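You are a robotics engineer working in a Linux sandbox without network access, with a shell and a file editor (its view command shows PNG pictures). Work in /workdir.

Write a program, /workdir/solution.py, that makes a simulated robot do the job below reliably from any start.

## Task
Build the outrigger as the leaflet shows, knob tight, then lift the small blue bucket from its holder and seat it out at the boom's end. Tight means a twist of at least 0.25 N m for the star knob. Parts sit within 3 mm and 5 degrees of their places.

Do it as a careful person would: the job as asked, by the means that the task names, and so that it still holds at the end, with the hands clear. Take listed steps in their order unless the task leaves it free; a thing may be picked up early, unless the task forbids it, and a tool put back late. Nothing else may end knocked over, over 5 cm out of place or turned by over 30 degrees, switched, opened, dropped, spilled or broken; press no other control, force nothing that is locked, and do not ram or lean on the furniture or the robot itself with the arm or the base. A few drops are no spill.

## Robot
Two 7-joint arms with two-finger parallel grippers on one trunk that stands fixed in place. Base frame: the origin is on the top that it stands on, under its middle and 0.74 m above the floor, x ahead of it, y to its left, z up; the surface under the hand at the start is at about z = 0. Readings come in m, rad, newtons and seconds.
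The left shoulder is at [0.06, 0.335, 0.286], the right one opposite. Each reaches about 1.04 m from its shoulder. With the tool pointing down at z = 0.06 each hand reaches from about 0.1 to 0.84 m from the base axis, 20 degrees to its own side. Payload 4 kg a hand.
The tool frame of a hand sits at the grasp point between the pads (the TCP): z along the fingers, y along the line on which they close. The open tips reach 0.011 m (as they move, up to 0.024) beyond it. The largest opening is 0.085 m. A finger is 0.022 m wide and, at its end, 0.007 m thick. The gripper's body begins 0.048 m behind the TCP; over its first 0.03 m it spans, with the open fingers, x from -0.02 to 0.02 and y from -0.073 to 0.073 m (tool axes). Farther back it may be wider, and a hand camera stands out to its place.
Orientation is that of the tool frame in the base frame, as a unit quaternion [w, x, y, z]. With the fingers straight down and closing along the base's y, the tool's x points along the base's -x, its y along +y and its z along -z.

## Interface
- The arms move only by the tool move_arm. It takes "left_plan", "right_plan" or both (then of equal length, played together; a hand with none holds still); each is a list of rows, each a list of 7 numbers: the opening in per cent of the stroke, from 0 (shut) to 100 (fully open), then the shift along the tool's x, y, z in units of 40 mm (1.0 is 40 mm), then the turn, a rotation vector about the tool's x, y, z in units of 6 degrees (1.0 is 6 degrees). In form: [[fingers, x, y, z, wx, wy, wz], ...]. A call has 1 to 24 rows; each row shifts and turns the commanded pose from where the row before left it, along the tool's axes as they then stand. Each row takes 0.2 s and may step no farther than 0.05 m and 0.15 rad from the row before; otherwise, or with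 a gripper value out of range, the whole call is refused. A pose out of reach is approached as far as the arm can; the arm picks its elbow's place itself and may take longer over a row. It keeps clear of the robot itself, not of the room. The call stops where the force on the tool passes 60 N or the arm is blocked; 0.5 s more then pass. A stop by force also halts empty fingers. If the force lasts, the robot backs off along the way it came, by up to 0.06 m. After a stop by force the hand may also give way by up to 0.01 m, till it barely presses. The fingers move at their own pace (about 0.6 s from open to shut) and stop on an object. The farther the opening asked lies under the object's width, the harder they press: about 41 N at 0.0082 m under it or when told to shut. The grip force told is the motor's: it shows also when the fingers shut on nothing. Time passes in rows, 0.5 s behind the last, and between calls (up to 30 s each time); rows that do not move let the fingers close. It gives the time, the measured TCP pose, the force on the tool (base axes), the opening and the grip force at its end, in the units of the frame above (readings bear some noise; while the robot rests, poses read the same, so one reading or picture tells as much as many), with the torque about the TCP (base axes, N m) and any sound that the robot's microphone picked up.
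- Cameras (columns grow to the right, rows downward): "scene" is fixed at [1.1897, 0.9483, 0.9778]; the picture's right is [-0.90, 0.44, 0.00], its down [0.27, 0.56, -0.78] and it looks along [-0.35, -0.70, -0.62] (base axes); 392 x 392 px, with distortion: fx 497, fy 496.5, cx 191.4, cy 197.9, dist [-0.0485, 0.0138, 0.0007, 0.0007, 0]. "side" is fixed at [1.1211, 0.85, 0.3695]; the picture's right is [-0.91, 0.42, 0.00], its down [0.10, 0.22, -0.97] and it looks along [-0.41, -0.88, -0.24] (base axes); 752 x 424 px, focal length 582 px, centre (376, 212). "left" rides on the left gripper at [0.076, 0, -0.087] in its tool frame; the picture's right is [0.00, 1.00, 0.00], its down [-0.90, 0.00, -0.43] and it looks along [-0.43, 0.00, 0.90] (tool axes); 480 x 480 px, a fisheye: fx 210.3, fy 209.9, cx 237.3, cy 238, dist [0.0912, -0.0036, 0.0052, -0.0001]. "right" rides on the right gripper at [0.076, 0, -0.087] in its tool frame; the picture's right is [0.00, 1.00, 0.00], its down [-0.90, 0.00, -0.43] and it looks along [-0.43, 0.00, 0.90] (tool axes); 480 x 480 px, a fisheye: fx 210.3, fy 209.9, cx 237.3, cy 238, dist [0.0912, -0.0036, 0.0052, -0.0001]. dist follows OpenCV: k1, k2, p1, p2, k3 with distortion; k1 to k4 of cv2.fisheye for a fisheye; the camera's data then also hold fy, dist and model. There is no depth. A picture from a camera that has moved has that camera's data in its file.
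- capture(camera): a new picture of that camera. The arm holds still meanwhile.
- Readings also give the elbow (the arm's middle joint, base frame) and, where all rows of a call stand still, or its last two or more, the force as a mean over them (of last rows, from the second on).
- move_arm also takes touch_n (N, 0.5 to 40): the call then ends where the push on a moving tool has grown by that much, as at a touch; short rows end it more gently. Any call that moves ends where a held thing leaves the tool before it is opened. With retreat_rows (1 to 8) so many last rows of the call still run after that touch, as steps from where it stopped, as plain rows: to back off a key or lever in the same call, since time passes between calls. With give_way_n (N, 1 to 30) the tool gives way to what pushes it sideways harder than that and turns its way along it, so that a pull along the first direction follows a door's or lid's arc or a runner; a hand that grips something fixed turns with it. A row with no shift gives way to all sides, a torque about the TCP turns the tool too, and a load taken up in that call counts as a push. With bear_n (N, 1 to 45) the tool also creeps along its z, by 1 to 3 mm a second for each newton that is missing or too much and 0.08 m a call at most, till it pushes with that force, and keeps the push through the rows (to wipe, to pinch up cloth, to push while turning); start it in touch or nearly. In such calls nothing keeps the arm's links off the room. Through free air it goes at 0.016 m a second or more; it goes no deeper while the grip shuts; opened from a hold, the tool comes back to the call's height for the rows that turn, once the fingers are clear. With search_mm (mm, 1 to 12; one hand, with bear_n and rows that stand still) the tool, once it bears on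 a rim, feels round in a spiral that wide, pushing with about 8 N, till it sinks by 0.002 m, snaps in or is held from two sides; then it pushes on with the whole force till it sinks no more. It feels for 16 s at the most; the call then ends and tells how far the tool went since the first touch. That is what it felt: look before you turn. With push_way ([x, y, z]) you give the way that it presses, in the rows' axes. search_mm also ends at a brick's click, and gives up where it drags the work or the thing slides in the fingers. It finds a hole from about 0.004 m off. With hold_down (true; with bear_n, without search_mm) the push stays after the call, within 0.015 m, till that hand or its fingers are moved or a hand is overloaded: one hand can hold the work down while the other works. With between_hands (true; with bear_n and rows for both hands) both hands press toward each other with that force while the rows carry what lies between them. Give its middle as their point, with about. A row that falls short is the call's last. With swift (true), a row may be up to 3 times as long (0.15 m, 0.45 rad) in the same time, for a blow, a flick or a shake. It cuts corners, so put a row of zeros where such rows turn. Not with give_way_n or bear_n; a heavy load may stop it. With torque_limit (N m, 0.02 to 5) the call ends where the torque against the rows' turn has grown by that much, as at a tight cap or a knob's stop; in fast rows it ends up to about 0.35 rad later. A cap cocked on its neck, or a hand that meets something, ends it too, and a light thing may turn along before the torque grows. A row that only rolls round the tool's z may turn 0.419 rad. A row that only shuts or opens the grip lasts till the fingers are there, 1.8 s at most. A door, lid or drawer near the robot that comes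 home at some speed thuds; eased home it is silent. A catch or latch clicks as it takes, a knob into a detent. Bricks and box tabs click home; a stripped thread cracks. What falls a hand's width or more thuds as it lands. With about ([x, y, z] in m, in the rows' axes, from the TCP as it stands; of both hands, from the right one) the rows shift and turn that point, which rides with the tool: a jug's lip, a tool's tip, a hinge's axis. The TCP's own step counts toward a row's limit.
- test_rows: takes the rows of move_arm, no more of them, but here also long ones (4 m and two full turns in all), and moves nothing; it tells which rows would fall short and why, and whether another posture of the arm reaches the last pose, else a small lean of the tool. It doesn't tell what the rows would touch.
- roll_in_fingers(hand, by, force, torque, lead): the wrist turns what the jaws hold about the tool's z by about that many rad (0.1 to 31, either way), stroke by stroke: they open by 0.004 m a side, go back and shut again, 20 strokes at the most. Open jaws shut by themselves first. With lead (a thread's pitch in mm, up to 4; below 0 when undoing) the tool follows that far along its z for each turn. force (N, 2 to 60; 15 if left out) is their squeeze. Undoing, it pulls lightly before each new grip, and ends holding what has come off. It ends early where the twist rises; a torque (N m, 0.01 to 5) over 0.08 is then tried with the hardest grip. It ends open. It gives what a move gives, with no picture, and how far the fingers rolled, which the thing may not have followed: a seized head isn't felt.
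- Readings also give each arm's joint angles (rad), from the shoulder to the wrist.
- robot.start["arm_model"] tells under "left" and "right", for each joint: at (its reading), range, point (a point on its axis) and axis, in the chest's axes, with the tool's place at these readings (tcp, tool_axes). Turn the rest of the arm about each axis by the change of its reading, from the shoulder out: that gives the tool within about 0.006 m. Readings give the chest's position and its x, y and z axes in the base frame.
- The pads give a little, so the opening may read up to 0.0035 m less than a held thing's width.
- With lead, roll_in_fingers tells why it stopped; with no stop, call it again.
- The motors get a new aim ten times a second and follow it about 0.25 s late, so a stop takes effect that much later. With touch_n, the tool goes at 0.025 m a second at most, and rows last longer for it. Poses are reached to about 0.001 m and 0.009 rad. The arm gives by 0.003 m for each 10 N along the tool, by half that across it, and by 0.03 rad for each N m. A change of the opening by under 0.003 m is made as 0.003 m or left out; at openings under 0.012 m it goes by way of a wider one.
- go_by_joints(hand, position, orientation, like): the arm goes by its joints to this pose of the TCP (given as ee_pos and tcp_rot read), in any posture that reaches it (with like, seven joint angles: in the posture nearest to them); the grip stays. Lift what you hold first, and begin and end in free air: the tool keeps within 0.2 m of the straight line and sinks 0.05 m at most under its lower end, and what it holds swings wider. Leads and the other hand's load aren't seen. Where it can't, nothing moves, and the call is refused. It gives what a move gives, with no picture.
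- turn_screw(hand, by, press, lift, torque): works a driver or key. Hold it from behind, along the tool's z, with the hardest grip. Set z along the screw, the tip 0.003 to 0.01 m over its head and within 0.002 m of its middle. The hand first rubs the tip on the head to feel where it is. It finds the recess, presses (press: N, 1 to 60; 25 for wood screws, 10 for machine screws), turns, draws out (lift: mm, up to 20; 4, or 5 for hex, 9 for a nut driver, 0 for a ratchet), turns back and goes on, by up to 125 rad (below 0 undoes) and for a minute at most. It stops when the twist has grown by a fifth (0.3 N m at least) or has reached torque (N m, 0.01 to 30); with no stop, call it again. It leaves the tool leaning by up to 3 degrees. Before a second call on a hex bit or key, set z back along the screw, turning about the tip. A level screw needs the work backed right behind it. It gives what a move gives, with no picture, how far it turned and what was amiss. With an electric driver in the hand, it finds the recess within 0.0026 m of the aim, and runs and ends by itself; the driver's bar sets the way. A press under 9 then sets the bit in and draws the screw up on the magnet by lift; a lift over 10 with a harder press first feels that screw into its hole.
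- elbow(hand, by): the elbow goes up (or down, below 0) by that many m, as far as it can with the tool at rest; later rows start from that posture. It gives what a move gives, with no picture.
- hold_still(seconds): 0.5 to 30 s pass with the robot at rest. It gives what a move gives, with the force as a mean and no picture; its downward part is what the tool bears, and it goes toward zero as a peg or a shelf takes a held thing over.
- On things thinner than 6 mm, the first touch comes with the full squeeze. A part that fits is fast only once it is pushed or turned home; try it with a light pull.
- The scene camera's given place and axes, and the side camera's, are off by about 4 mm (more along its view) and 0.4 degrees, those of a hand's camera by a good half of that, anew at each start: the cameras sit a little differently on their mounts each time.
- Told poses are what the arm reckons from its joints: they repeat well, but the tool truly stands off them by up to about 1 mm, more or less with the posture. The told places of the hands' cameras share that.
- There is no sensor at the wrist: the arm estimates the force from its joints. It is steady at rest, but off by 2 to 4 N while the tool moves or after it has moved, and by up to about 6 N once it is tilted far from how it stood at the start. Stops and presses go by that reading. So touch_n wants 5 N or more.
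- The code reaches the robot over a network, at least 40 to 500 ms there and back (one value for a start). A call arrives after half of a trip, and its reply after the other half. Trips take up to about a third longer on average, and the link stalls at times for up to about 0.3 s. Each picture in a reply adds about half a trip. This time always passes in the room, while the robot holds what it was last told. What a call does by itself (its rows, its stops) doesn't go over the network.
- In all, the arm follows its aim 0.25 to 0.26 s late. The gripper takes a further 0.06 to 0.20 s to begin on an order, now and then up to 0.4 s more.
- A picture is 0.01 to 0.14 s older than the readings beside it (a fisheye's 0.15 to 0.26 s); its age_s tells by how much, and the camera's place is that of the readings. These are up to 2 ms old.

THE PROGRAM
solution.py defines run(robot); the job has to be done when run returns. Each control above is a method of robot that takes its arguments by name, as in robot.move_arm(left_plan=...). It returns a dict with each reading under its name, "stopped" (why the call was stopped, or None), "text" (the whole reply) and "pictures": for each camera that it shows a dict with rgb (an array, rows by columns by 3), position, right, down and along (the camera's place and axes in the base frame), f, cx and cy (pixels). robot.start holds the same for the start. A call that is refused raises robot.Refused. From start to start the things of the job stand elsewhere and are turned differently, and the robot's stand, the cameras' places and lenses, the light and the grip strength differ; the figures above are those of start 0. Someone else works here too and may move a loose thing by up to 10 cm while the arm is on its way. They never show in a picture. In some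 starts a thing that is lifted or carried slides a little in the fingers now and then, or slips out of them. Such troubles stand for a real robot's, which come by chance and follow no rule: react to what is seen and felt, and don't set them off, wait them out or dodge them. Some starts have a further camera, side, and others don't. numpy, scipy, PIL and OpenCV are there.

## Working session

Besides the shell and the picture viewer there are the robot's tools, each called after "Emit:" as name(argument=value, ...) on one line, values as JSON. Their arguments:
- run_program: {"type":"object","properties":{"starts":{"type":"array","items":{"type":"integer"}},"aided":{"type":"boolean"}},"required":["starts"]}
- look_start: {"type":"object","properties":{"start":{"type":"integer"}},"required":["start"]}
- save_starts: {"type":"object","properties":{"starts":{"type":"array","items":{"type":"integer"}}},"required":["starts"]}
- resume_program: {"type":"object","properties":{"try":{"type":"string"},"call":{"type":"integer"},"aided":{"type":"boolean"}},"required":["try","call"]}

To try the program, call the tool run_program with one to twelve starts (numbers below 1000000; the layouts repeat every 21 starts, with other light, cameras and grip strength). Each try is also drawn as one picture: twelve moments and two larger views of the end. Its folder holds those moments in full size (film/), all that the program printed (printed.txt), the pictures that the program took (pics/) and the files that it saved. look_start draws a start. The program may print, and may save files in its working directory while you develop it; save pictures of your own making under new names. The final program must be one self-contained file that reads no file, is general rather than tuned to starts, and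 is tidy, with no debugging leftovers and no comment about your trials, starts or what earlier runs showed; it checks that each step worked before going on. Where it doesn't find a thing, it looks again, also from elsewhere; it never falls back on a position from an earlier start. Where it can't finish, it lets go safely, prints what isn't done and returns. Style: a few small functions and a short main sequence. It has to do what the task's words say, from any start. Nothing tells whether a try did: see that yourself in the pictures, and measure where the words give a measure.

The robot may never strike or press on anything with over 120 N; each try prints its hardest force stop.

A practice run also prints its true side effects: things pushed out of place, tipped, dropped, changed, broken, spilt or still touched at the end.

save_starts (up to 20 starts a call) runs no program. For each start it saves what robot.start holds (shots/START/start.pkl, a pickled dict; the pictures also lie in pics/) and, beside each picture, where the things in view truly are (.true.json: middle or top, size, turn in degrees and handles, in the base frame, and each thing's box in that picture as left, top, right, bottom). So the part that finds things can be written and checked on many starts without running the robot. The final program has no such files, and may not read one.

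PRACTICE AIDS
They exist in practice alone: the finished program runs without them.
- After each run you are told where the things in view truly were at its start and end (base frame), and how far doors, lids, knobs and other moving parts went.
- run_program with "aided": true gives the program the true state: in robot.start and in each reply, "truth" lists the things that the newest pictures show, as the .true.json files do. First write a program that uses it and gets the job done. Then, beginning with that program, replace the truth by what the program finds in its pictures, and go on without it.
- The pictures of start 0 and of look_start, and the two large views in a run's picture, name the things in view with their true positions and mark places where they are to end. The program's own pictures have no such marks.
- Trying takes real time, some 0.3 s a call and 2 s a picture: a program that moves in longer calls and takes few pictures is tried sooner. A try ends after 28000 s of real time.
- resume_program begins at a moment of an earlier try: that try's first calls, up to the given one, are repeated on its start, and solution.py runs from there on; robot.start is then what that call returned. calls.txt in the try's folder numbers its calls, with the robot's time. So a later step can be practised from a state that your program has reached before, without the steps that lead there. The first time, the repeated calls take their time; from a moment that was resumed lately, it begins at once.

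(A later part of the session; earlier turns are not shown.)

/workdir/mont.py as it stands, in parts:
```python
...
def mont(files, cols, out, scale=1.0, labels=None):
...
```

Emit:
run_program(starts=[3000,3001,3002,3003,3004,3005,3006,3007,3008,3009,3010,3011])

```text
start 3000: the program ran to its end; ended at 692 s after 247 calls; force stops 0; side effects: none; picture: runs/042_start3000/film.png
truly, at the start (base frame, m): riser block middle [0.707, -0.232, 0.016], turned 94.0 degrees; boom middle [0.82, -0.14, 0.013], turned 91.0 degrees; carrier cross middle [0.62, 0.27, 0.024], turned -131.0 degrees; small bucket middle [0.557, -0.485, 0.082], turned 103.0 degrees; guide sleeve middle [0.597, -0.207, 0.041], turned -93.0 degrees; guide sleeve middle [0.792, 0.324, 0.029], turned 103.0 degrees; guide sleeve middle [0.629, -0.003, 0.029], turned 154.0 degrees; guide sleeve middle [0.757, -0.025, 0.029], turned 5.0 degrees; star knob middle [0.764, -0.444, 0.009], turned -125.0 degrees; outrigger leaflet middle [0.428, -0.144, 0.133], turned 82.0 degrees; small bucket handle middle [0.61, -0.473, 0.109], turned to -25.0 degrees (shut -25.0, open 205.0); small bucket holder middle [0.557, -0.485, 0.03], turned 103.0 degrees; calculator middle [0.31, 0.35, 0.01], turned 104.0 degrees; mug middle [0.31, -0.66, 0.048], turned -70.0 degrees
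truly, at the end (base frame, m): riser block middle [0.605, -0.22, 0.028], turned 90.0 degrees; boom middle [0.606, -0.15, 0.056], turned 90.0 degrees; carrier cross middle [0.606, -0.015, 0.08], turned -90.0 degrees; small bucket middle [0.608, -0.015, 0.138], turned 89.0 degrees; guide sleeve middle [0.532, -0.015, 0.099], turned -144.0 degrees; guide sleeve middle [0.606, -0.089, 0.099], turned 63.0 degrees; guide sleeve middle [0.606, 0.059, 0.099], turned 142.0 degrees; guide sleeve middle [0.681, -0.015, 0.099], turned 4.0 degrees; star knob middle [0.605, -0.265, 0.065], turned 180.0 degrees; small bucket handle middle [0.662, -0.016, 0.165], turned to -25.0 degrees (shut -25.0, open 205.0); outrigger leaflet middle [0.428, -0.144, 0.133], turned 82.0 degrees; peg strip middle [0.78, 0.16, 0.013], turned 90.0 degrees
truly, parts that move: small bucket handle turns from -25 (shut) to 205 (open) degrees: -25 at the start, -25 to -25 on the way, -25 at the end; light switch rocker turns from -7 (shut) to 7 (open) degrees: 7 at the start, 7 to 7 on the way, 7 at the end
Looking again: the knob is not where it was.
The outrigger is built, the knob is tight and the bucket is seated.

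start 3001: the program ran to its end; ended at 655 s after 189 calls; force stops 0; side effects: none; picture: runs/042_start3001/film.png
truly, at the start (base frame, m): riser block middle [0.574, -0.051, 0.016], turned 133.0 degrees; boom middle [0.518, 0.106, 0.013], turned 136.0 degrees; carrier cross middle [0.222, 0.166, 0.024], turned -112.0 degrees; small bucket middle [0.576, -0.348, 0.082], turned 115.0 degrees; guide sleeve middle [0.367, 0.061, 0.029], turned -124.0 degrees; guide sleeve middle [0.325, 0.373, 0.029], turned 145.0 degrees; guide sleeve middle [0.362, 0.318, 0.029], turned 171.0 degrees; guide sleeve middle [0.098, 0.235, 0.029], turned 136.0 degrees; star knob middle [0.72, -0.065, 0.009], turned 164.0 degrees; outrigger leaflet middle [0.221, -0.192, 0.133], turned 142.0 degrees; small bucket handle middle [0.626, -0.325, 0.109], turned to -25.0 degrees (shut -25.0, open 205.0); peg strip middle [0.297, 0.311, 0.013], turned 135.0 degrees; small bucket holder middle [0.576, -0.348, 0.03], turned 115.0 degrees
truly, at the end (base frame, m): riser block middle [0.441, -0.081, 0.028], turned 135.0 degrees; boom middle [0.392, -0.031, 0.056], turned 135.0 degrees; carrier cross middle [0.297, 0.064, 0.08], turned -135.0 degrees; small bucket middle [0.298, 0.065, 0.138], turned 134.0 degrees; guide sleeve middle [0.245, 0.012, 0.099], turned -111.0 degrees; guide sleeve middle [0.245, 0.117, 0.099], turned 90.0 degrees; guide sleeve middle [0.35, 0.117, 0.099], turned 158.0 degrees; guide sleeve middle [0.349, 0.012, 0.099], turned 70.0 degrees; star knob middle [0.474, -0.113, 0.065], turned 145.0 degrees; small bucket handle middle [0.338, 0.103, 0.165], turned to -25.0 degrees (shut -25.0, open 205.0); outrigger leaflet middle [0.221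, -0.192, 0.133], turned 142.0 degrees; peg strip middle [0.297, 0.311, 0.013], turned 135.0 degrees
truly, parts that move: small bucket handle turns from -25 (shut) to 205 (open) degrees: -25 at the start, -25 to -25 on the way, -25 at the end; light switch rocker turns from -7 (shut) to 7 (open) degrees: 7 at the start, 7 to 7 on the way, 7 at the end
The outrigger is built, the knob is tight and the bucket is seated.

start 3002: the program ran to its end; ended at 993 s after 327 calls; force stops 0; side effects: none; picture: runs/042_start3002/film.png
truly, at the start (base frame, m): riser block middle [0.584, -0.025, 0.016], turned 2.0 degrees; boom middle [0.81, -0.165, 0.013], turned 96.0 degrees; carrier cross middle [0.485, 0.165, 0.024], turned -91.0 degrees; small bucket middle [0.613, -0.504, 0.082], turned 115.0 degrees; guide sleeve middle [0.543, -0.076, 0.029], turned 45.0 degrees; guide sleeve middle [0.699, 0.277, 0.029], turned 85.0 degrees; guide sleeve middle [0.612, 0.078, 0.029], turned 139.0 degrees; guide sleeve middle [0.714, 0.108, 0.029], turned 136.0 degrees; star knob middle [0.738, -0.131, 0.009], turned 98.0 degrees; outrigger leaflet middle [0.328, -0.224, 0.133], turned 77.0 degrees; calculator middle [0.31, 0.35, 0.01], turned 104.0 degrees; peg strip middle [0.78, 0.16, 0.013], turned 90.0 degrees
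truly, at the end (base frame, m): riser block middle [0.605, -0.22, 0.028], turned 90.0 degrees; boom middle [0.605, -0.151, 0.056], turned 90.0 degrees; carrier cross middle [0.606, -0.016, 0.08], turned -89.0 degrees; small bucket middle [0.607, -0.015, 0.138], turned 90.0 degrees; guide sleeve middle [0.68, -0.015, 0.099], turned 55.0 degrees; guide sleeve middle [0.605, 0.058, 0.099], turned 62.0 degrees; guide sleeve middle [0.532, -0.016, 0.099], turned 150.0 degrees; guide sleeve middle [0.607, -0.09, 0.099], turned 86.0 degrees; star knob middle [0.605, -0.265, 0.065], turned 48.0 degrees; small bucket handle middle [0.662, -0.016, 0.165], turned to -25.0 degrees (shut -25.0, open 205.0); outrigger leaflet middle [0.328, -0.224, 0.133], turned 77.0 degrees; calculator middle [0.31, 0.35, 0.01], turned 104.0 degrees; peg strip middle [0.78, 0.16, 0.013], turned 90.0 degrees
truly, parts that move: small bucket handle turns from -25 (shut) to 205 (open) degrees: -25 at the start, -25 to -25 on the way, -25 at the end; light switch rocker turns from -7 (shut) to 7 (open) degrees: 7 at the start, 7 to 7 on the way, 7 at the end
Looking again: the right arm fell short.
Looking again: the held thing left the tool.
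Looking again: the bucket is not in the fingers.
Looking again: the bucket lies askew in the fingers.
The outrigger is built, the knob is tight and the bucket is seated.

start 3003: the program ran to its end; ended at 804 s after 256 calls; force stops 0; side effects: none; picture: runs/042_start3003/film.png
truly, at the start (base frame, m): riser block middle [0.528, -0.121, 0.016], turned 89.0 degrees; boom middle [0.755, -0.159, 0.013], turned 93.0 degrees; carrier cross middle [0.529, 0.314, 0.024], turned -159.0 degrees; small bucket middle [0.596, -0.473, 0.082], turned 93.0 degrees; guide sleeve middle [0.854, -0.022, 0.029], turned -43.0 degrees; guide sleeve middle [0.843, 0.149, 0.029], turned -10.0 degrees; guide sleeve middle [0.691, 0.119, 0.029], turned -63.0 degrees; guide sleeve middle [0.708, 0.253, 0.029], turned -96.0 degrees; star knob middle [0.773, -0.427, 0.009], turned -78.0 degrees; outrigger leaflet middle [0.356, -0.217, 0.133], turned 99.0 degrees; calculator middle [0.31, 0.35, 0.01], turned 104.0 degrees; small bucket handle middle [0.65, -0.47, 0.109], turned to -25.0 degrees (shut -25.0, open 205.0)
truly, at the end (base frame, m): riser block middle [0.605, -0.22, 0.028], turned 90.0 degrees; boom middle [0.606, -0.15, 0.056], turned 90.0 degrees; carrier cross middle [0.606, -0.015, 0.08], turned -179.0 degrees; small bucket middle [0.608, -0.016, 0.138], turned 90.0 degrees; guide sleeve middle [0.607, -0.089, 0.099], turned -83.0 degrees; guide sleeve middle [0.532, -0.016, 0.099], turned -40.0 degrees; guide sleeve middle [0.68, -0.014, 0.099], turned -33.0 degrees; guide sleeve middle [0.605, 0.059, 0.099], turned -113.0 degrees; star knob middle [0.605, -0.265, 0.065], turned -121.0 degrees; small bucket handle middle [0.663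, -0.016, 0.165], turned to -25.0 degrees (shut -25.0, open 205.0); outrigger leaflet middle [0.356, -0.217, 0.133], turned 99.0 degrees; calculator middle [0.31, 0.35, 0.01], turned 104.0 degrees; peg strip middle [0.78, 0.16, 0.013], turned 90.0 degrees
truly, parts that move: small bucket handle turns from -25 (shut) to 205 (open) degrees: -25 at the start, -25 to -25 on the way, -25 at the end; light switch rocker turns from -7 (shut) to 7 (open) degrees: 7 at the start, 7 to 7 on the way, 7 at the end
Looking again: the knob is not where it was.
Looking again: the held thing left the tool.
Looking again: the right arm fell short.
The outrigger is built, the knob is tight and the bucket is seated.

start 3004: the program ran to its end; ended at 637 s after 207 calls; force stops 0; side effects: none; picture: runs/042_start3004/film.png
truly, at the start (base frame, m): riser block middle [0.632, -0.06, 0.016], turned 128.0 degrees; boom middle [0.661, 0.068, 0.013], turned 133.0 degrees; carrier cross middle [0.284, 0.168, 0.024], turned -170.0 degrees; small bucket middle [0.652, -0.339, 0.082], turned 98.0 degrees; guide sleeve middle [0.415, -0.09, 0.029], turned -68.0 degrees; guide sleeve middle [0.49, -0.075, 0.041], turned 132.0 degrees; guide sleeve middle [0.106, 0.236, 0.029], turned -6.0 degrees; guide sleeve middle [0.532, 0.261, 0.029], turned 147.0 degrees; star knob middle [0.821, -0.14, 0.009], turned -116.0 degrees; outrigger leaflet middle [0.295, -0.201, 0.133], turned 136.0 degrees; peg strip middle [0.368, 0.311, 0.013], turned 135.0 degrees; small bucket handle middle [0.705, -0.331, 0.109], turned to -25.0 degrees (shut -25.0, open 205.0); small bucket holder middle [0.652, -0.339, 0.03], turned 98.0 degrees
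truly, at the end (base frame, m): riser block middle [0.513, -0.081, 0.028], turned 135.0 degrees; boom middle [0.463, -0.032, 0.056], turned 135.0 degrees; carrier cross middle [0.369, 0.064, 0.08], turned 135.0 degrees; small bucket middle [0.369, 0.064, 0.138], turned 134.0 degrees; guide sleeve middle [0.421, 0.011, 0.099], turned -62.0 degrees; guide sleeve middle [0.421, 0.116, 0.099], turned 58.0 degrees; guide sleeve middle [0.316, 0.012, 0.099], turned -172.0 degrees; guide sleeve middle [0.317, 0.116, 0.099], turned 122.0 degrees; star knob middle [0.544, -0.113, 0.065], turned -152.0 degrees; small bucket handle middle [0.408, 0.102, 0.165], turned to -25.0 degrees (shut -25.0, open 205.0); outrigger leaflet middle [0.295, -0.201, 0.133], turned 136.0 degrees; peg strip middle [0.368, 0.311, 0.013], turned 135.0 degrees
truly, parts that move: small bucket handle turns from -25 (shut) to 205 (open) degrees: -25 at the start, -25 to -25 on the way, -25 at the end; light switch rocker turns from -7 (shut) to 7 (open) degrees: 7 at the start, 7 to 7 on the way, 7 at the end
The outrigger is built, the knob is tight and the bucket is seated.

start 3005: the program ran to its end; ended at 1999 s after 678 calls; force stops 0; side effects: none; picture: runs/042_start3005/film.png
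truly, at the start (base frame, m): riser block middle [0.527, 0.1, 0.016], turned 137.0 degrees; boom middle [0.632, 0.121, 0.013], turned 134.0 degrees; carrier cross middle [0.173, 0.174, 0.024], turned 124.0 degrees; small bucket middle [0.734, -0.201, 0.082], turned 132.0 degrees; guide sleeve middle [0.307, 0.373, 0.039], turned -77.0 degrees; guide sleeve middle [0.467, 0.251, 0.029], turned -11.0 degrees; guide sleeve middle [0.424, 0.05, 0.029], turned -127.0 degrees; guide sleeve middle [0.27, 0.085, 0.029], turned -41.0 degrees; star knob middle [0.833, -0.105, 0.009], turned -83.0 degrees; peg strip middle [0.344, 0.336, 0.013], turned 125.0 degrees; outrigger leaflet middle [0.331, -0.302, 0.133], turned 120.0 degrees
truly, at the end (base frame, m): riser block middle [0.512, -0.081, 0.028], turned 135.0 degrees; boom middle [0.464, -0.032, 0.056], turned 135.0 degrees; carrier cross middle [0.368, 0.064, 0.08], turned 45.0 degrees; small bucket middle [0.734, -0.201, 0.082], turned 132.0 degrees; guide sleeve middle [0.35, 0.032, 0.008], turned 57.0 degrees; guide sleeve middle [0.316, 0.116, 0.099], turned -34.0 degrees; guide sleeve middle [0.421, 0.116, 0.099], turned -123.0 degrees; guide sleeve middle [0.42, 0.011, 0.099], turned -59.0 degrees; star knob middle [0.544, -0.113, 0.065], turned -146.0 degrees; outrigger leaflet middle [0.331, -0.302, 0.133], turned 120.0 degrees; peg strip middle [0.344, 0.336, 0.013], turned 125.0 degrees
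truly, parts that move: small bucket handle turns from -25 (shut) to 205 (open) degrees: -25 at the start, -25 to -25 on the way, -25 at the end
Looking again: the boom is not where it was.
Looking again: the sleeve is not on its seat.
Looking again: no sleeve was found.
Looking again: no sleeve was found.
Looking again: no sleeve was found.
Looking again: no sleeve was found.
Looking again: no sleeve was found.
Looking again: no sleeve was found.
Looking again: no sleeve was found.
Looking again: no sleeve was found.
Stopped: no sleeve was found. Not done: sleeve, bucket.

start 3006: the program ran to its end; ended at 699 s after 230 calls; force stops 0; side effects: none; picture: runs/042_start3006/film.png
truly, at the start (base frame, m): riser block middle [0.697, -0.186, 0.016], turned 89.0 degrees; boom middle [0.805, -0.271, 0.013], turned -90.0 degrees; carrier cross middle [0.53, 0.248, 0.024], turned 109.0 degrees; small bucket middle [0.557, -0.474, 0.082], turned 87.0 degrees; guide sleeve middle [0.753, -0.27, 0.029], turned 175.0 degrees; guide sleeve middle [0.763, 0.174, 0.039], turned -42.0 degrees; guide sleeve middle [0.705, 0.296, 0.029], turned -45.0 degrees; guide sleeve middle [0.603, 0.081, 0.029], turned -117.0 degrees; star knob middle [0.787, -0.514, 0.009], turned 133.0 degrees; small bucket handle middle [0.611, -0.477, 0.109], turned to -25.0 degrees (shut -25.0, open 205.0); small bucket holder middle [0.557, -0.474, 0.03], turned 87.0 degrees; outrigger leaflet middle [0.34, -0.253, 0.133], turned 88.0 degrees; calculator middle [0.31, 0.35, 0.01], turned 104.0 degrees; mug middle [0.31, -0.66, 0.048], turned -70.0 degrees; light switch rocker middle [0.65, -0.785, 0.453], turned to 7.0 degrees (shut -7.0, open 7.0)
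truly, at the end (base frame, m): riser block middle [0.605, -0.219, 0.028], turned 90.0 degrees; boom middle [0.605, -0.15, 0.056], turned 90.0 degrees; carrier cross middle [0.606, -0.015, 0.08], turned 89.0 degrees; small bucket middle [0.607, -0.015, 0.138], turned 88.0 degrees; guide sleeve middle [0.605, -0.089, 0.099], turned -166.0 degrees; guide sleeve middle [0.531, -0.014, 0.099], turned -73.0 degrees; guide sleeve middle [0.68, -0.016, 0.099], turned -75.0 degrees; guide sleeve middle [0.607, 0.059, 0.099], turned -127.0 degrees; star knob middle [0.605, -0.265, 0.065], turned 124.0 degrees; small bucket handle middle [0.661, -0.016, 0.165], turned to -25.0 degrees (shut -25.0, open 205.0); outrigger leaflet middle [0.34, -0.253, 0.133], turned 88.0 degrees; peg strip middle [0.773, 0.102, 0.013], turned 115.0 degrees
truly, parts that move: small bucket handle turns from -25 (shut) to 205 (open) degrees: -25 at the start, -25 to -25 on the way, -25 at the end; light switch rocker turns from -7 (shut) to 7 (open) degrees: 7 at the start, 7 to 7 on the way, 7 at the end
Looking again: the right arm fell short.
The outrigger is built, the knob is tight and the bucket is seated.

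start 3007: the program ran to its end; ended at 683 s after 194 calls; force stops 0; side effects: none; picture: runs/042_start3007/film.png
truly, at the start (base frame, m): riser block middle [0.348, 0.035, 0.016], turned 18.0 degrees; boom middle [0.64, 0.058, 0.013], turned -37.0 degrees; carrier cross middle [0.164, 0.17, 0.024], turned -58.0 degrees; small bucket middle [0.652, -0.293, 0.082], turned 135.0 degrees; guide sleeve middle [0.487, 0.17, 0.029], turned 169.0 degrees; guide sleeve middle [0.438, 0.339, 0.029], turned -80.0 degrees; guide sleeve middle [0.517, 0.199, 0.029], turned 95.0 degrees; guide sleeve middle [0.318, 0.216, 0.029], turned -23.0 degrees; star knob middle [0.668, -0.09, 0.009], turned -169.0 degrees; outrigger leaflet middle [0.271, -0.229, 0.133], turned 128.0 degrees; peg strip middle [0.368, 0.311, 0.013], turned 135.0 degrees; small bucket handle middle [0.69, -0.255, 0.109], turned to -25.0 degrees (shut -25.0, open 205.0)
truly, at the end (base frame, m): riser block middle [0.512, -0.081, 0.028], turned -45.0 degrees; boom middle [0.463, -0.033, 0.056], turned 135.0 degrees; carrier cross middle [0.368, 0.063, 0.08], turned -136.0 degrees; small bucket middle [0.367, 0.062, 0.138], turned 133.0 degrees; guide sleeve middle [0.42, 0.009, 0.099], turned 162.0 degrees; guide sleeve middle [0.421, 0.114, 0.099], turned -116.0 degrees; guide sleeve middle [0.317, 0.116, 0.099], turned 70.0 degrees; guide sleeve middle [0.314, 0.011, 0.099], turned -28.0 degrees; star knob middle [0.544, -0.113, 0.065], turned 176.0 degrees; small bucket handle middle [0.407, 0.099, 0.165], turned to -25.0 degrees (shut -25.0, open 205.0); outrigger leaflet middle [0.271, -0.229, 0.133], turned 128.0 degrees; peg strip middle [0.368, 0.311, 0.013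], turned 135.0 degrees
truly, parts that move: small bucket handle turns from -25 (shut) to 205 (open) degrees: -25 at the start, -25 to -25 on the way, -25 at the end; light switch rocker turns from -7 (shut) to 7 (open) degrees: 7 at the start, 7 to 7 on the way, 7 at the end
The outrigger is built, the knob is tight and the bucket is seated.

start 3008: the program ran to its end; ended at 721 s after 212 calls; force stops 0; side effects: none; picture: runs/042_start3008/film.png
truly, at the start (base frame, m): riser block middle [0.485, -0.046, 0.016], turned 93.0 degrees; boom middle [0.501, -0.333, 0.013], turned 48.0 degrees; carrier cross middle [0.672, 0.118, 0.024], turned 125.0 degrees; small bucket middle [0.217, -0.436, 0.082], turned 31.0 degrees; guide sleeve middle [0.436, -0.231, 0.029], turned 49.0 degrees; guide sleeve middle [0.866, 0.047, 0.029], turned 149.0 degrees; guide sleeve middle [0.622, -0.3, 0.029], turned -180.0 degrees; guide sleeve middle [0.522, -0.207, 0.029], turned 27.0 degrees; star knob middle [0.371, -0.493, 0.009], turned -27.0 degrees; small bucket handle middle [0.245, -0.482, 0.109], turned to -25.0 degrees (shut -25.0, open 205.0); outrigger leaflet middle [0.236, -0.009, 0.133], turned 46.0 degrees; small bucket holder middle [0.217, -0.436, 0.03], turned 31.0 degrees
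truly, at the end (base frame, m): riser block middle [0.343, -0.23, 0.028], turned 45.0 degrees; boom middle [0.393, -0.18, 0.056], turned 45.0 degrees; carrier cross middle [0.489, -0.085, 0.08], turned 134.0 degrees; small bucket middle [0.489, -0.085, 0.138], turned 48.0 degrees; guide sleeve middle [0.542, -0.033, 0.099], turned 73.0 degrees; guide sleeve middle [0.54, -0.138, 0.099], turned 124.0 degrees; guide sleeve middle [0.437, -0.032, 0.099], turned -146.0 degrees; guide sleeve middle [0.435, -0.136, 0.099], turned 31.0 degrees; star knob middle [0.311, -0.262, 0.065], turned -17.0 degrees; small bucket handle middle [0.529, -0.121, 0.165], turned to -25.0 degrees (shut -25.0, open 205.0); peg strip middle [0.735, -0.085, 0.013], turned 45.0 degrees; outrigger leaflet middle [0.236, -0.009, 0.133], turned 46.0 degrees
truly, parts that move: small bucket handle turns from -25 (shut) to 205 (open) degrees: -25 at the start, -25 to -25 on the way, -25 at the end; light switch rocker turns from -7 (shut) to 7 (open) degrees: 7 at the start, 7 to 7 on the way, 7 at the end
Looking again: the boom is not where it was.
The outrigger is built, the knob is tight and the bucket is seated.

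start 3009: the program ran to its end; ended at 793 s after 273 calls; force stops 0; side effects: none; picture: runs/042_start3009/film.png
truly, at the start (base frame, m): riser block middle [0.732, -0.142, 0.016], turned 71.0 degrees; boom middle [0.817, -0.232, 0.013], turned 91.0 degrees; carrier cross middle [0.601, 0.186, 0.024], turned 51.0 degrees; small bucket middle [0.677, -0.428, 0.082], turned 92.0 degrees; guide sleeve middle [0.676, -0.262, 0.008], turned 63.0 degrees; guide sleeve middle [0.548, -0.037, 0.029], turned -43.0 degrees; guide sleeve middle [0.762, 0.26, 0.039], turned -37.0 degrees; guide sleeve middle [0.727, 0.349, 0.029], turned 134.0 degrees; star knob middle [0.834, -0.527, 0.009], turned 153.0 degrees; outrigger leaflet middle [0.408, -0.222, 0.133], turned 89.0 degrees; small bucket handle middle [0.732, -0.426, 0.109], turned to -25.0 degrees (shut -25.0, open 205.0); small bucket holder middle [0.677, -0.428, 0.03], turned 92.0 degrees; calculator middle [0.31, 0.35, 0.01], turned 104.0 degrees
truly, at the end (base frame, m): riser block middle [0.605, -0.219, 0.028], turned 90.0 degrees; boom middle [0.605, -0.15, 0.056], turned 90.0 degrees; carrier cross middle [0.605, -0.015, 0.08], turned 91.0 degrees; small bucket middle [0.603, -0.018, 0.138], turned 88.0 degrees; guide sleeve middle [0.679, -0.014, 0.099], turned 11.0 degrees; guide sleeve middle [0.604, 0.059, 0.099], turned -41.0 degrees; guide sleeve middle [0.606, -0.089, 0.099], turned -84.0 degrees; guide sleeve middle [0.531, -0.016, 0.099], turned 107.0 degrees; star knob middle [0.605, -0.265, 0.065], turned 140.0 degrees; outrigger leaflet middle [0.408, -0.222, 0.133], turned 89.0 degrees; small bucket handle middle [0.658, -0.02, 0.165], turned to -25.0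 degrees (shut -25.0, open 205.0); calculator middle [0.31, 0.35, 0.01], turned 104.0 degrees; peg strip middle [0.771, 0.167, 0.013], turned 84.0 degrees
truly, parts that move: small bucket handle turns from -25 (shut) to 205 (open) degrees: -25 at the start, -25 to -25 on the way, -25 at the end; light switch rocker turns from -7 (shut) to 7 (open) degrees: 7 at the start, 7 to 7 on the way, 7 at the end
Looking again: the held thing left the tool.
Looking again: the bucket is not on its seat.
The outrigger is built, the knob is tight and the bucket is seated.

start 3010: the program ran to its end; ended at 672 s after 226 calls; force stops 0; side effects: none; picture: runs/042_start3010/film.png
truly, at the start (base frame, m): riser block middle [0.711, -0.28, 0.016], turned 80.0 degrees; boom middle [0.783, -0.136, 0.013], turned 90.0 degrees; carrier cross middle [0.585, 0.184, 0.024], turned 150.0 degrees; small bucket middle [0.622, -0.496, 0.082], turned 97.0 degrees; guide sleeve middle [0.551, -0.042, 0.029], turned 111.0 degrees; guide sleeve middle [0.713, -0.039, 0.029], turned -97.0 degrees; guide sleeve middle [0.591, 0.01, 0.029], turned 29.0 degrees; guide sleeve middle [0.511, -0.098, 0.029], turned 165.0 degrees; star knob middle [0.76, -0.455, 0.009], turned -86.0 degrees; outrigger leaflet middle [0.339, -0.24, 0.133], turned 82.0 degrees; small bucket handle middle [0.676, -0.489, 0.109], turned to -25.0 degrees (shut -25.0, open 205.0); small bucket holder middle [0.622, -0.496, 0.03], turned 97.0 degrees; calculator middle [0.31, 0.35, 0.01], turned 104.0 degrees
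truly, at the end (base frame, m): riser block middle [0.605, -0.219, 0.028], turned 90.0 degrees; boom middle [0.605, -0.15, 0.056], turned 90.0 degrees; carrier cross middle [0.605, -0.014, 0.08], turned -178.0 degrees; small bucket middle [0.606, -0.015, 0.138], turned 90.0 degrees; guide sleeve middle [0.531, -0.016, 0.099], turned 110.0 degrees; guide sleeve middle [0.679, -0.012, 0.099], turned -36.0 degrees; guide sleeve middle [0.603, 0.06, 0.099], turned 30.0 degrees; guide sleeve middle [0.607, -0.088, 0.099], turned 156.0 degrees; star knob middle [0.605, -0.265, 0.065], turned -106.0 degrees; small bucket handle middle [0.66, -0.015, 0.165], turned to -25.0 degrees (shut -25.0, open 205.0); outrigger leaflet middle [0.339, -0.24, 0.133], turned 82.0 degrees; peg strip middle [0.78, 0.16, 0.013], turned 90.0 degrees
truly, parts that move: small bucket handle turns from -25 (shut) to 205 (open) degrees: -25 at the start, -25 to -25 on the way, -25 at the end; light switch rocker turns from -7 (shut) to 7 (open) degrees: 7 at the start, 7 to 7 on the way, 7 at the end
The outrigger is built, the knob is tight and the bucket is seated.

start 3011: the program ran to its end; ended at 637 s after 195 calls; force stops 0; side effects: none; picture: runs/042_start3011/film.png
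truly, at the start (base frame, m): riser block middle [0.415, -0.557, 0.016], turned 104.0 degrees; boom middle [0.386, -0.791, 0.013], turned 42.0 degrees; carrier cross middle [0.545, -0.412, 0.024], turned -44.0 degrees; small bucket middle [0.035, -0.793, 0.082], turned 30.0 degrees; guide sleeve middle [0.292, -0.641, 0.041], turned 92.0 degrees; guide sleeve middle [0.754, -0.406, 0.029], turned 135.0 degrees; guide sleeve middle [0.645, -0.321, 0.029], turned -129.0 degrees; guide sleeve middle [0.797, -0.459, 0.029], turned 68.0 degrees; star knob middle [0.239, -0.803, 0.009], turned -37.0 degrees; small bucket handle middle [0.063, -0.84, 0.109], turned to -25.0 degrees (shut -25.0, open 205.0); small bucket holder middle [0.035, -0.793, 0.03], turned 30.0 degrees; calculator middle [0.467, -0.042, 0.01], turned 59.0 degrees; outrigger leaflet middle [0.183, -0.461, 0.133], turned 43.0 degrees
truly, at the end (base frame, m): riser block middle [0.272, -0.655, 0.028], turned 45.0 degrees; boom middle [0.321, -0.605, 0.056], turned 45.0 degrees; carrier cross middle [0.416, -0.509, 0.08], turned -45.0 degrees; small bucket middle [0.416, -0.51, 0.138], turned 44.0 degrees; guide sleeve middle [0.364, -0.457, 0.099], turned -174.0 degrees; guide sleeve middle [0.364, -0.562, 0.099], turned 109.0 degrees; guide sleeve middle [0.469, -0.457, 0.099], turned -144.0 degrees; guide sleeve middle [0.469, -0.562, 0.099], turned 52.0 degrees; star knob middle [0.24, -0.686, 0.065], turned -65.0 degrees; small bucket handle middle [0.453, -0.549, 0.165], turned to -25.0 degrees (shut -25.0, open 205.0); outrigger leaflet middle [0.183, -0.461, 0.133], turned 43.0 degrees; peg strip middle [0.665, -0.509, 0.013], turned 45.0 degrees; calculator middle [0.467, -0.042, 0.01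], turned 59.0 degrees
truly, parts that move: small bucket handle turns from -25 (shut) to 205 (open) degrees: -25 at the start, -25 to -25 on the way, -25 at the end; light switch rocker turns from -7 (shut) to 7 (open) degrees: 7 at the start, 7 to 7 on the way, 7 at the end
The outrigger is built, the knob is tight and the bucket is seated.
```

View /workdir/runs/042_start3005/film.png

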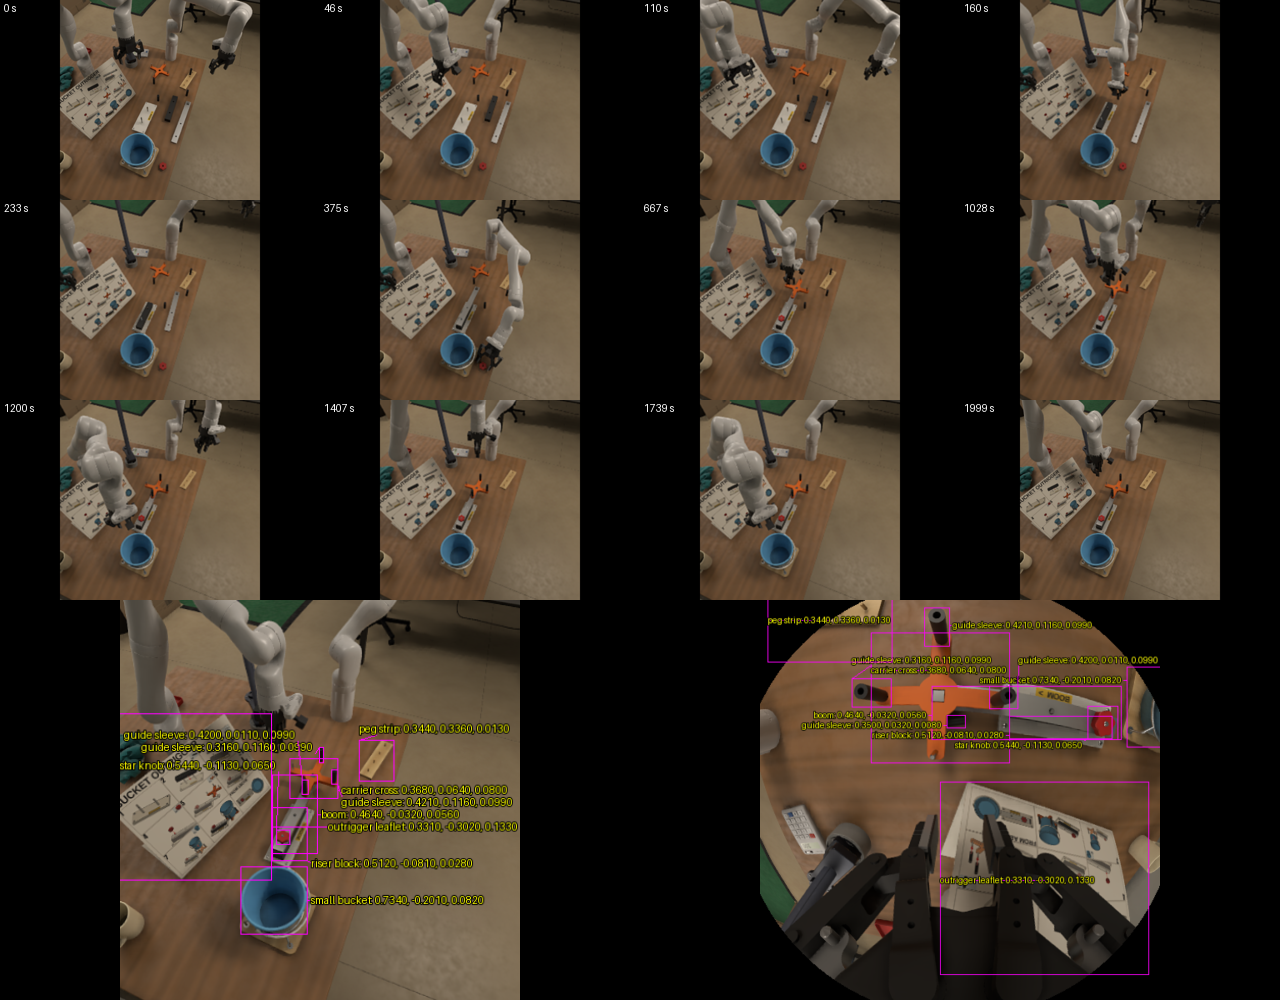

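```bash
cd /workdir && cp solution.py old/solution_042.py; ls runs/042_start3005 | head; ls runs/042_start3005/pics | wc -l; sed -n 150,235p runs/042_start3005/calls.txt | cut -c1-150; sed -n 80,140p wrap.py
```

```text
calls.txt
film
film.png
pics
printed.txt
solution.py
492
150 621.1 s move_arm
151 625.4 s move_arm
152 629.4 s move_arm
153 633.2 s move_arm
154 636.9 s move_arm
155 637.2 s capture
156 639.7 s move_arm
157 642.2 s move_arm
158 644.2 s move_arm
159 646.5 s move_arm
160 646.9 s capture
161 650.9 s move_arm
162 654.6 s move_arm
163 654.9 s capture
164 657.5 s move_arm
165 659.9 s move_arm
166 661.9 s move_arm
167 664.2 s move_arm
168 666.6 s move_arm
169 667.0 s capture
170 669.9 s move_arm
171 670.3 s capture
172 672.7 s move_arm
173 675.2 s move_arm
174 677.2 s move_arm
175 679.5 s move_arm
176 679.9 s capture
177 684.2 s move_arm
178 684.5 s capture
179 687.1 s move_arm
180 690.2 s move_arm
181 692.1 s move_arm
182 694.3 s move_arm
183 696.8 s move_arm
184 697.1 s capture
185 701.9 s move_arm
186 706.8 s move_arm
187 711.4 s move_arm
188 711.8 s capture
189 714.2 s move_arm
190 716.7 s move_arm
191 718.8 s move_arm
192 721.0 s move_arm
193 721.4 s capture
194 725.1 s move_arm
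195 725.5 s capture
196 728.0 s move_arm
197 731.2 s move_arm
198 733.0 s move_arm
199 735.2 s move_arm
200 737.7 s move_arm
201 738.0 s capture
202 741.4 s move_arm
203 741.7 s capture
204 744.1 s move_arm
205 746.7 s move_arm
206 748.7 s move_arm
207 751.0 s move_arm
208 751.3 s capture
209 755.9 s move_arm
210 756.2 s capture
211 758.8 s move_arm
212 761.9 s move_arm
213 763.7 s move_arm
214 766.0 s move_arm
215 768.4 s move_arm
216 768.7 s capture
217 772.7 s move_arm
218 773.0 s capture
219 775.5 s move_arm
220 778.0 s move_arm
221 780.0 s move_arm
222 782.9 s move_arm
223 783.2 s capture
224 789.0 s move_arm
225 789.3 s capture
226 792.1 s move_arm
227 793.9 s move_arm
228 812.8 s move_arm
229 814.6 s move_arm
230 816.8 s move_arm
231 819.3 s move_arm
232 819.6 s capture
233 822.1 s move_arm
234 826.5 s move_arm
235 830.2 s move_arm
trace(dev,'set_aside',lambda r,b,t,*a:f'{t.name} {r}')
trace(dev,'fit_part',lambda r,b,s:f'=== {s.name} DONE {rel(r.pose)}')
trace(dev,'settle',lambda r,*a:f'{r and r.side}')
trace(dev,'tighten',lambda r,*a:'=== DONE')
_fallen=dev.fallen
def desc(t): T=t.pose; return f"{rel(frame(*t.middle()))[:3].round()} tilt {np.degrees(np.arccos(T[2,2].clip(-1,1))):.0f} slopes {np.degrees(np.arcsin(T[2,:2].clip(-1,1))).round()} {'T' if t.tumbled else 'up'}"
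def fallen(views,bare,guess):
    name,centre,known=guess.name,guess.pose,B[0].things+[t for t in B[0].earlier if not B[0].named(t.name) and t.name!=guess.name]
    share,t=_fallen(views,bare,guess); K[0]+=1
    tr=[x for x in getattr(SPY[0],'all',{}).values() if x['name']==TN[name][0]]; tr=sorted(tr,key=lambda x:length(x['centre']-t.middle()))[:1]
    log(f'fallen[{K[0]}] {name} {len(views)} views share {share:.2f} {desc(t)}'+(f" TRUE tilt {tr[0].get('tilt',0)} err {((apply(t.pose,np.array([0,0,TN[name][1]]))-tr[0]['centre'])*1000).round()}" if tr else ''))
    cv2.imwrite(f'fit{K[0]:02d}_fallen_{name}.jpg',np.hstack([draw(v,[(t.shape,t.pose)],1) for v in views]))
    pickle.dump(([(v.picture,v.pose,v.clear>0) for v in views],name,centre,[(k.name,k.pose) for k in known],t.pose,tr),open(f'fallen{K[0]:02d}.pkl','wb'))
    return share,t
dev.fallen=fallen
trace(dev,'hand_over',lambda r,b,g,t:f'=== {g.thing.name} {g.arm.posture(g.place)} {t.arm.posture(t.pick)}')
trace(dev,'plan_handover',lambda p,*a:planfmt(p) if not p else planfmt(p)+' THEN '+planfmt(p.then))
def go(robot,fn=None):
    spy=SPY[0]=Spy(robot)
    try: (fn or dev.run)(spy)
    except Exception: log(traceback.format_exc()); print(traceback.format_exc()[-600:])
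    log(f'END calls {N[0]} t {spy.last["t"]:.0f} wall {time.time()-T0:.0f}')
trace(dev,'rake_in',lambda r,b,t:f'{t.name} {r}')
_wo=Bench.way_out
def wo(b,arm):
    r=_wo(b,arm)
    if r.any(): log('WAYOUT',arm.load.name,(r*1000).round())
    return r
Bench.way_out=wo
```

```bash
cd /workdir && ls runs/042_start3005/pics | grep png | sed -n 38,66p | tr '\n' ' '; cat mont.py
```

```text
169_left.png 176_left.png 194_right.png 199_right.png 202_right.png 209_right.png 211_right.png 216_right.png 218_right.png 224_right.png 229_left.png 234_left.png 236_left.png 242_left.png 245_left.png 250_left.png 252_left.png 258_left.png 260_left.png 266_left.png 268_left.png 275_left.png 280_right.png 282_right.png 284_right.png 287_right.png 291_right.png 298_left.png 300_right.png import sys, cv2, numpy as np
def mont(files, cols, out, scale=1.0, labels=None):
    ims=[cv2.imread(f) if isinstance(f,str) else f for f in files]
    h=max(i.shape[0] for i in ims); w=max(i.shape[1] for i in ims)
    rows=(len(ims)+cols-1)//cols
    M=np.zeros((rows*h,cols*w,3),np.uint8)
    for k,i in enumerate(ims):
        i=i.copy()
        if i.ndim==2: i=cv2.cvtColor(i,cv2.COLOR_GRAY2BGR)
        if labels: cv2.putText(i,str(labels[k]),(5,18),0,0.6,(0,255,255),2)
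        M[k//cols*h:k//cols*h+i.shape[0],k%cols*w:k%cols*w+i.shape[1]]=i
    if scale!=1: M=cv2.resize(M,None,fx=scale,fy=scale,interpolation=cv2.INTER_CUBIC if scale>1 else cv2.INTER_AREA)
    cv2.imwrite(out,M)
```

```bash
cd /workdir && ls runs/042_start3005/pics | grep png | sed -n 1,75p | tr '\n' ' '; echo; grep -n capture runs/042_start3005/calls.txt | sed -n 1,70p | awk '{print $1}' | cut -d: -f2 | tr '\n' ' '
```

```text
000_left.png 000_right.png 000_scene.png 000_side.png 007_right.png 010_right.png 012_right.png 018_right.png 027_left.png 030_right.png 039_right.png 046_left.png 053_left.png 057_left.png 064_left.png 067_left.png 073_left.png 075_left.png 082_left.png 085_left.png 090_right.png 092_right.png 094_right.png 097_right.png 102_right.png 109_left.png 112_right.png 114_left.png 118_right.png 120_right.png 125_right.png 131_left.png 137_left.png 140_left.png 157_left.png 159_left.png 165_left.png 169_left.png 176_left.png 194_right.png 199_right.png 202_right.png 209_right.png 211_right.png 216_right.png 218_right.png 224_right.png 229_left.png 234_left.png 236_left.png 242_left.png 245_left.png 250_left.png 252_left.png 258_left.png 260_left.png 266_left.png 268_left.png 275_left.png 280_right.png 282_right.png 284_right.png 287_right.png 291_right.png 298_left.png 300_right.png 303_right.png 305_right.png 307_right.png 309_right.png 311_right.png 314_right.png 318_right.png 320_right.png 322_right.png 
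5 7 9 13 19 21 27 32 37 40 46 48 53 55 61 63 67 69 71 73 77 83 85 87 90 92 96 101 106 109 124 126 131 135 141 155 160 163 169 171 176 178 184 188 193 195 201 203 208 210 216 218 223 225 232 236 238 240 243 247 253 255 258 260 262 264 266 268 272 274 
```

```bash
cd /workdir && python3 -c "
from mont import mont
d='runs/042_start3005/pics/'
fs=['258_left','260_left','266_left','268_left','275_left','280_right']
mont([d+f+'.png' for f in fs],3,'v/m.png',1.0,fs)"
```

```text
(no output)
```

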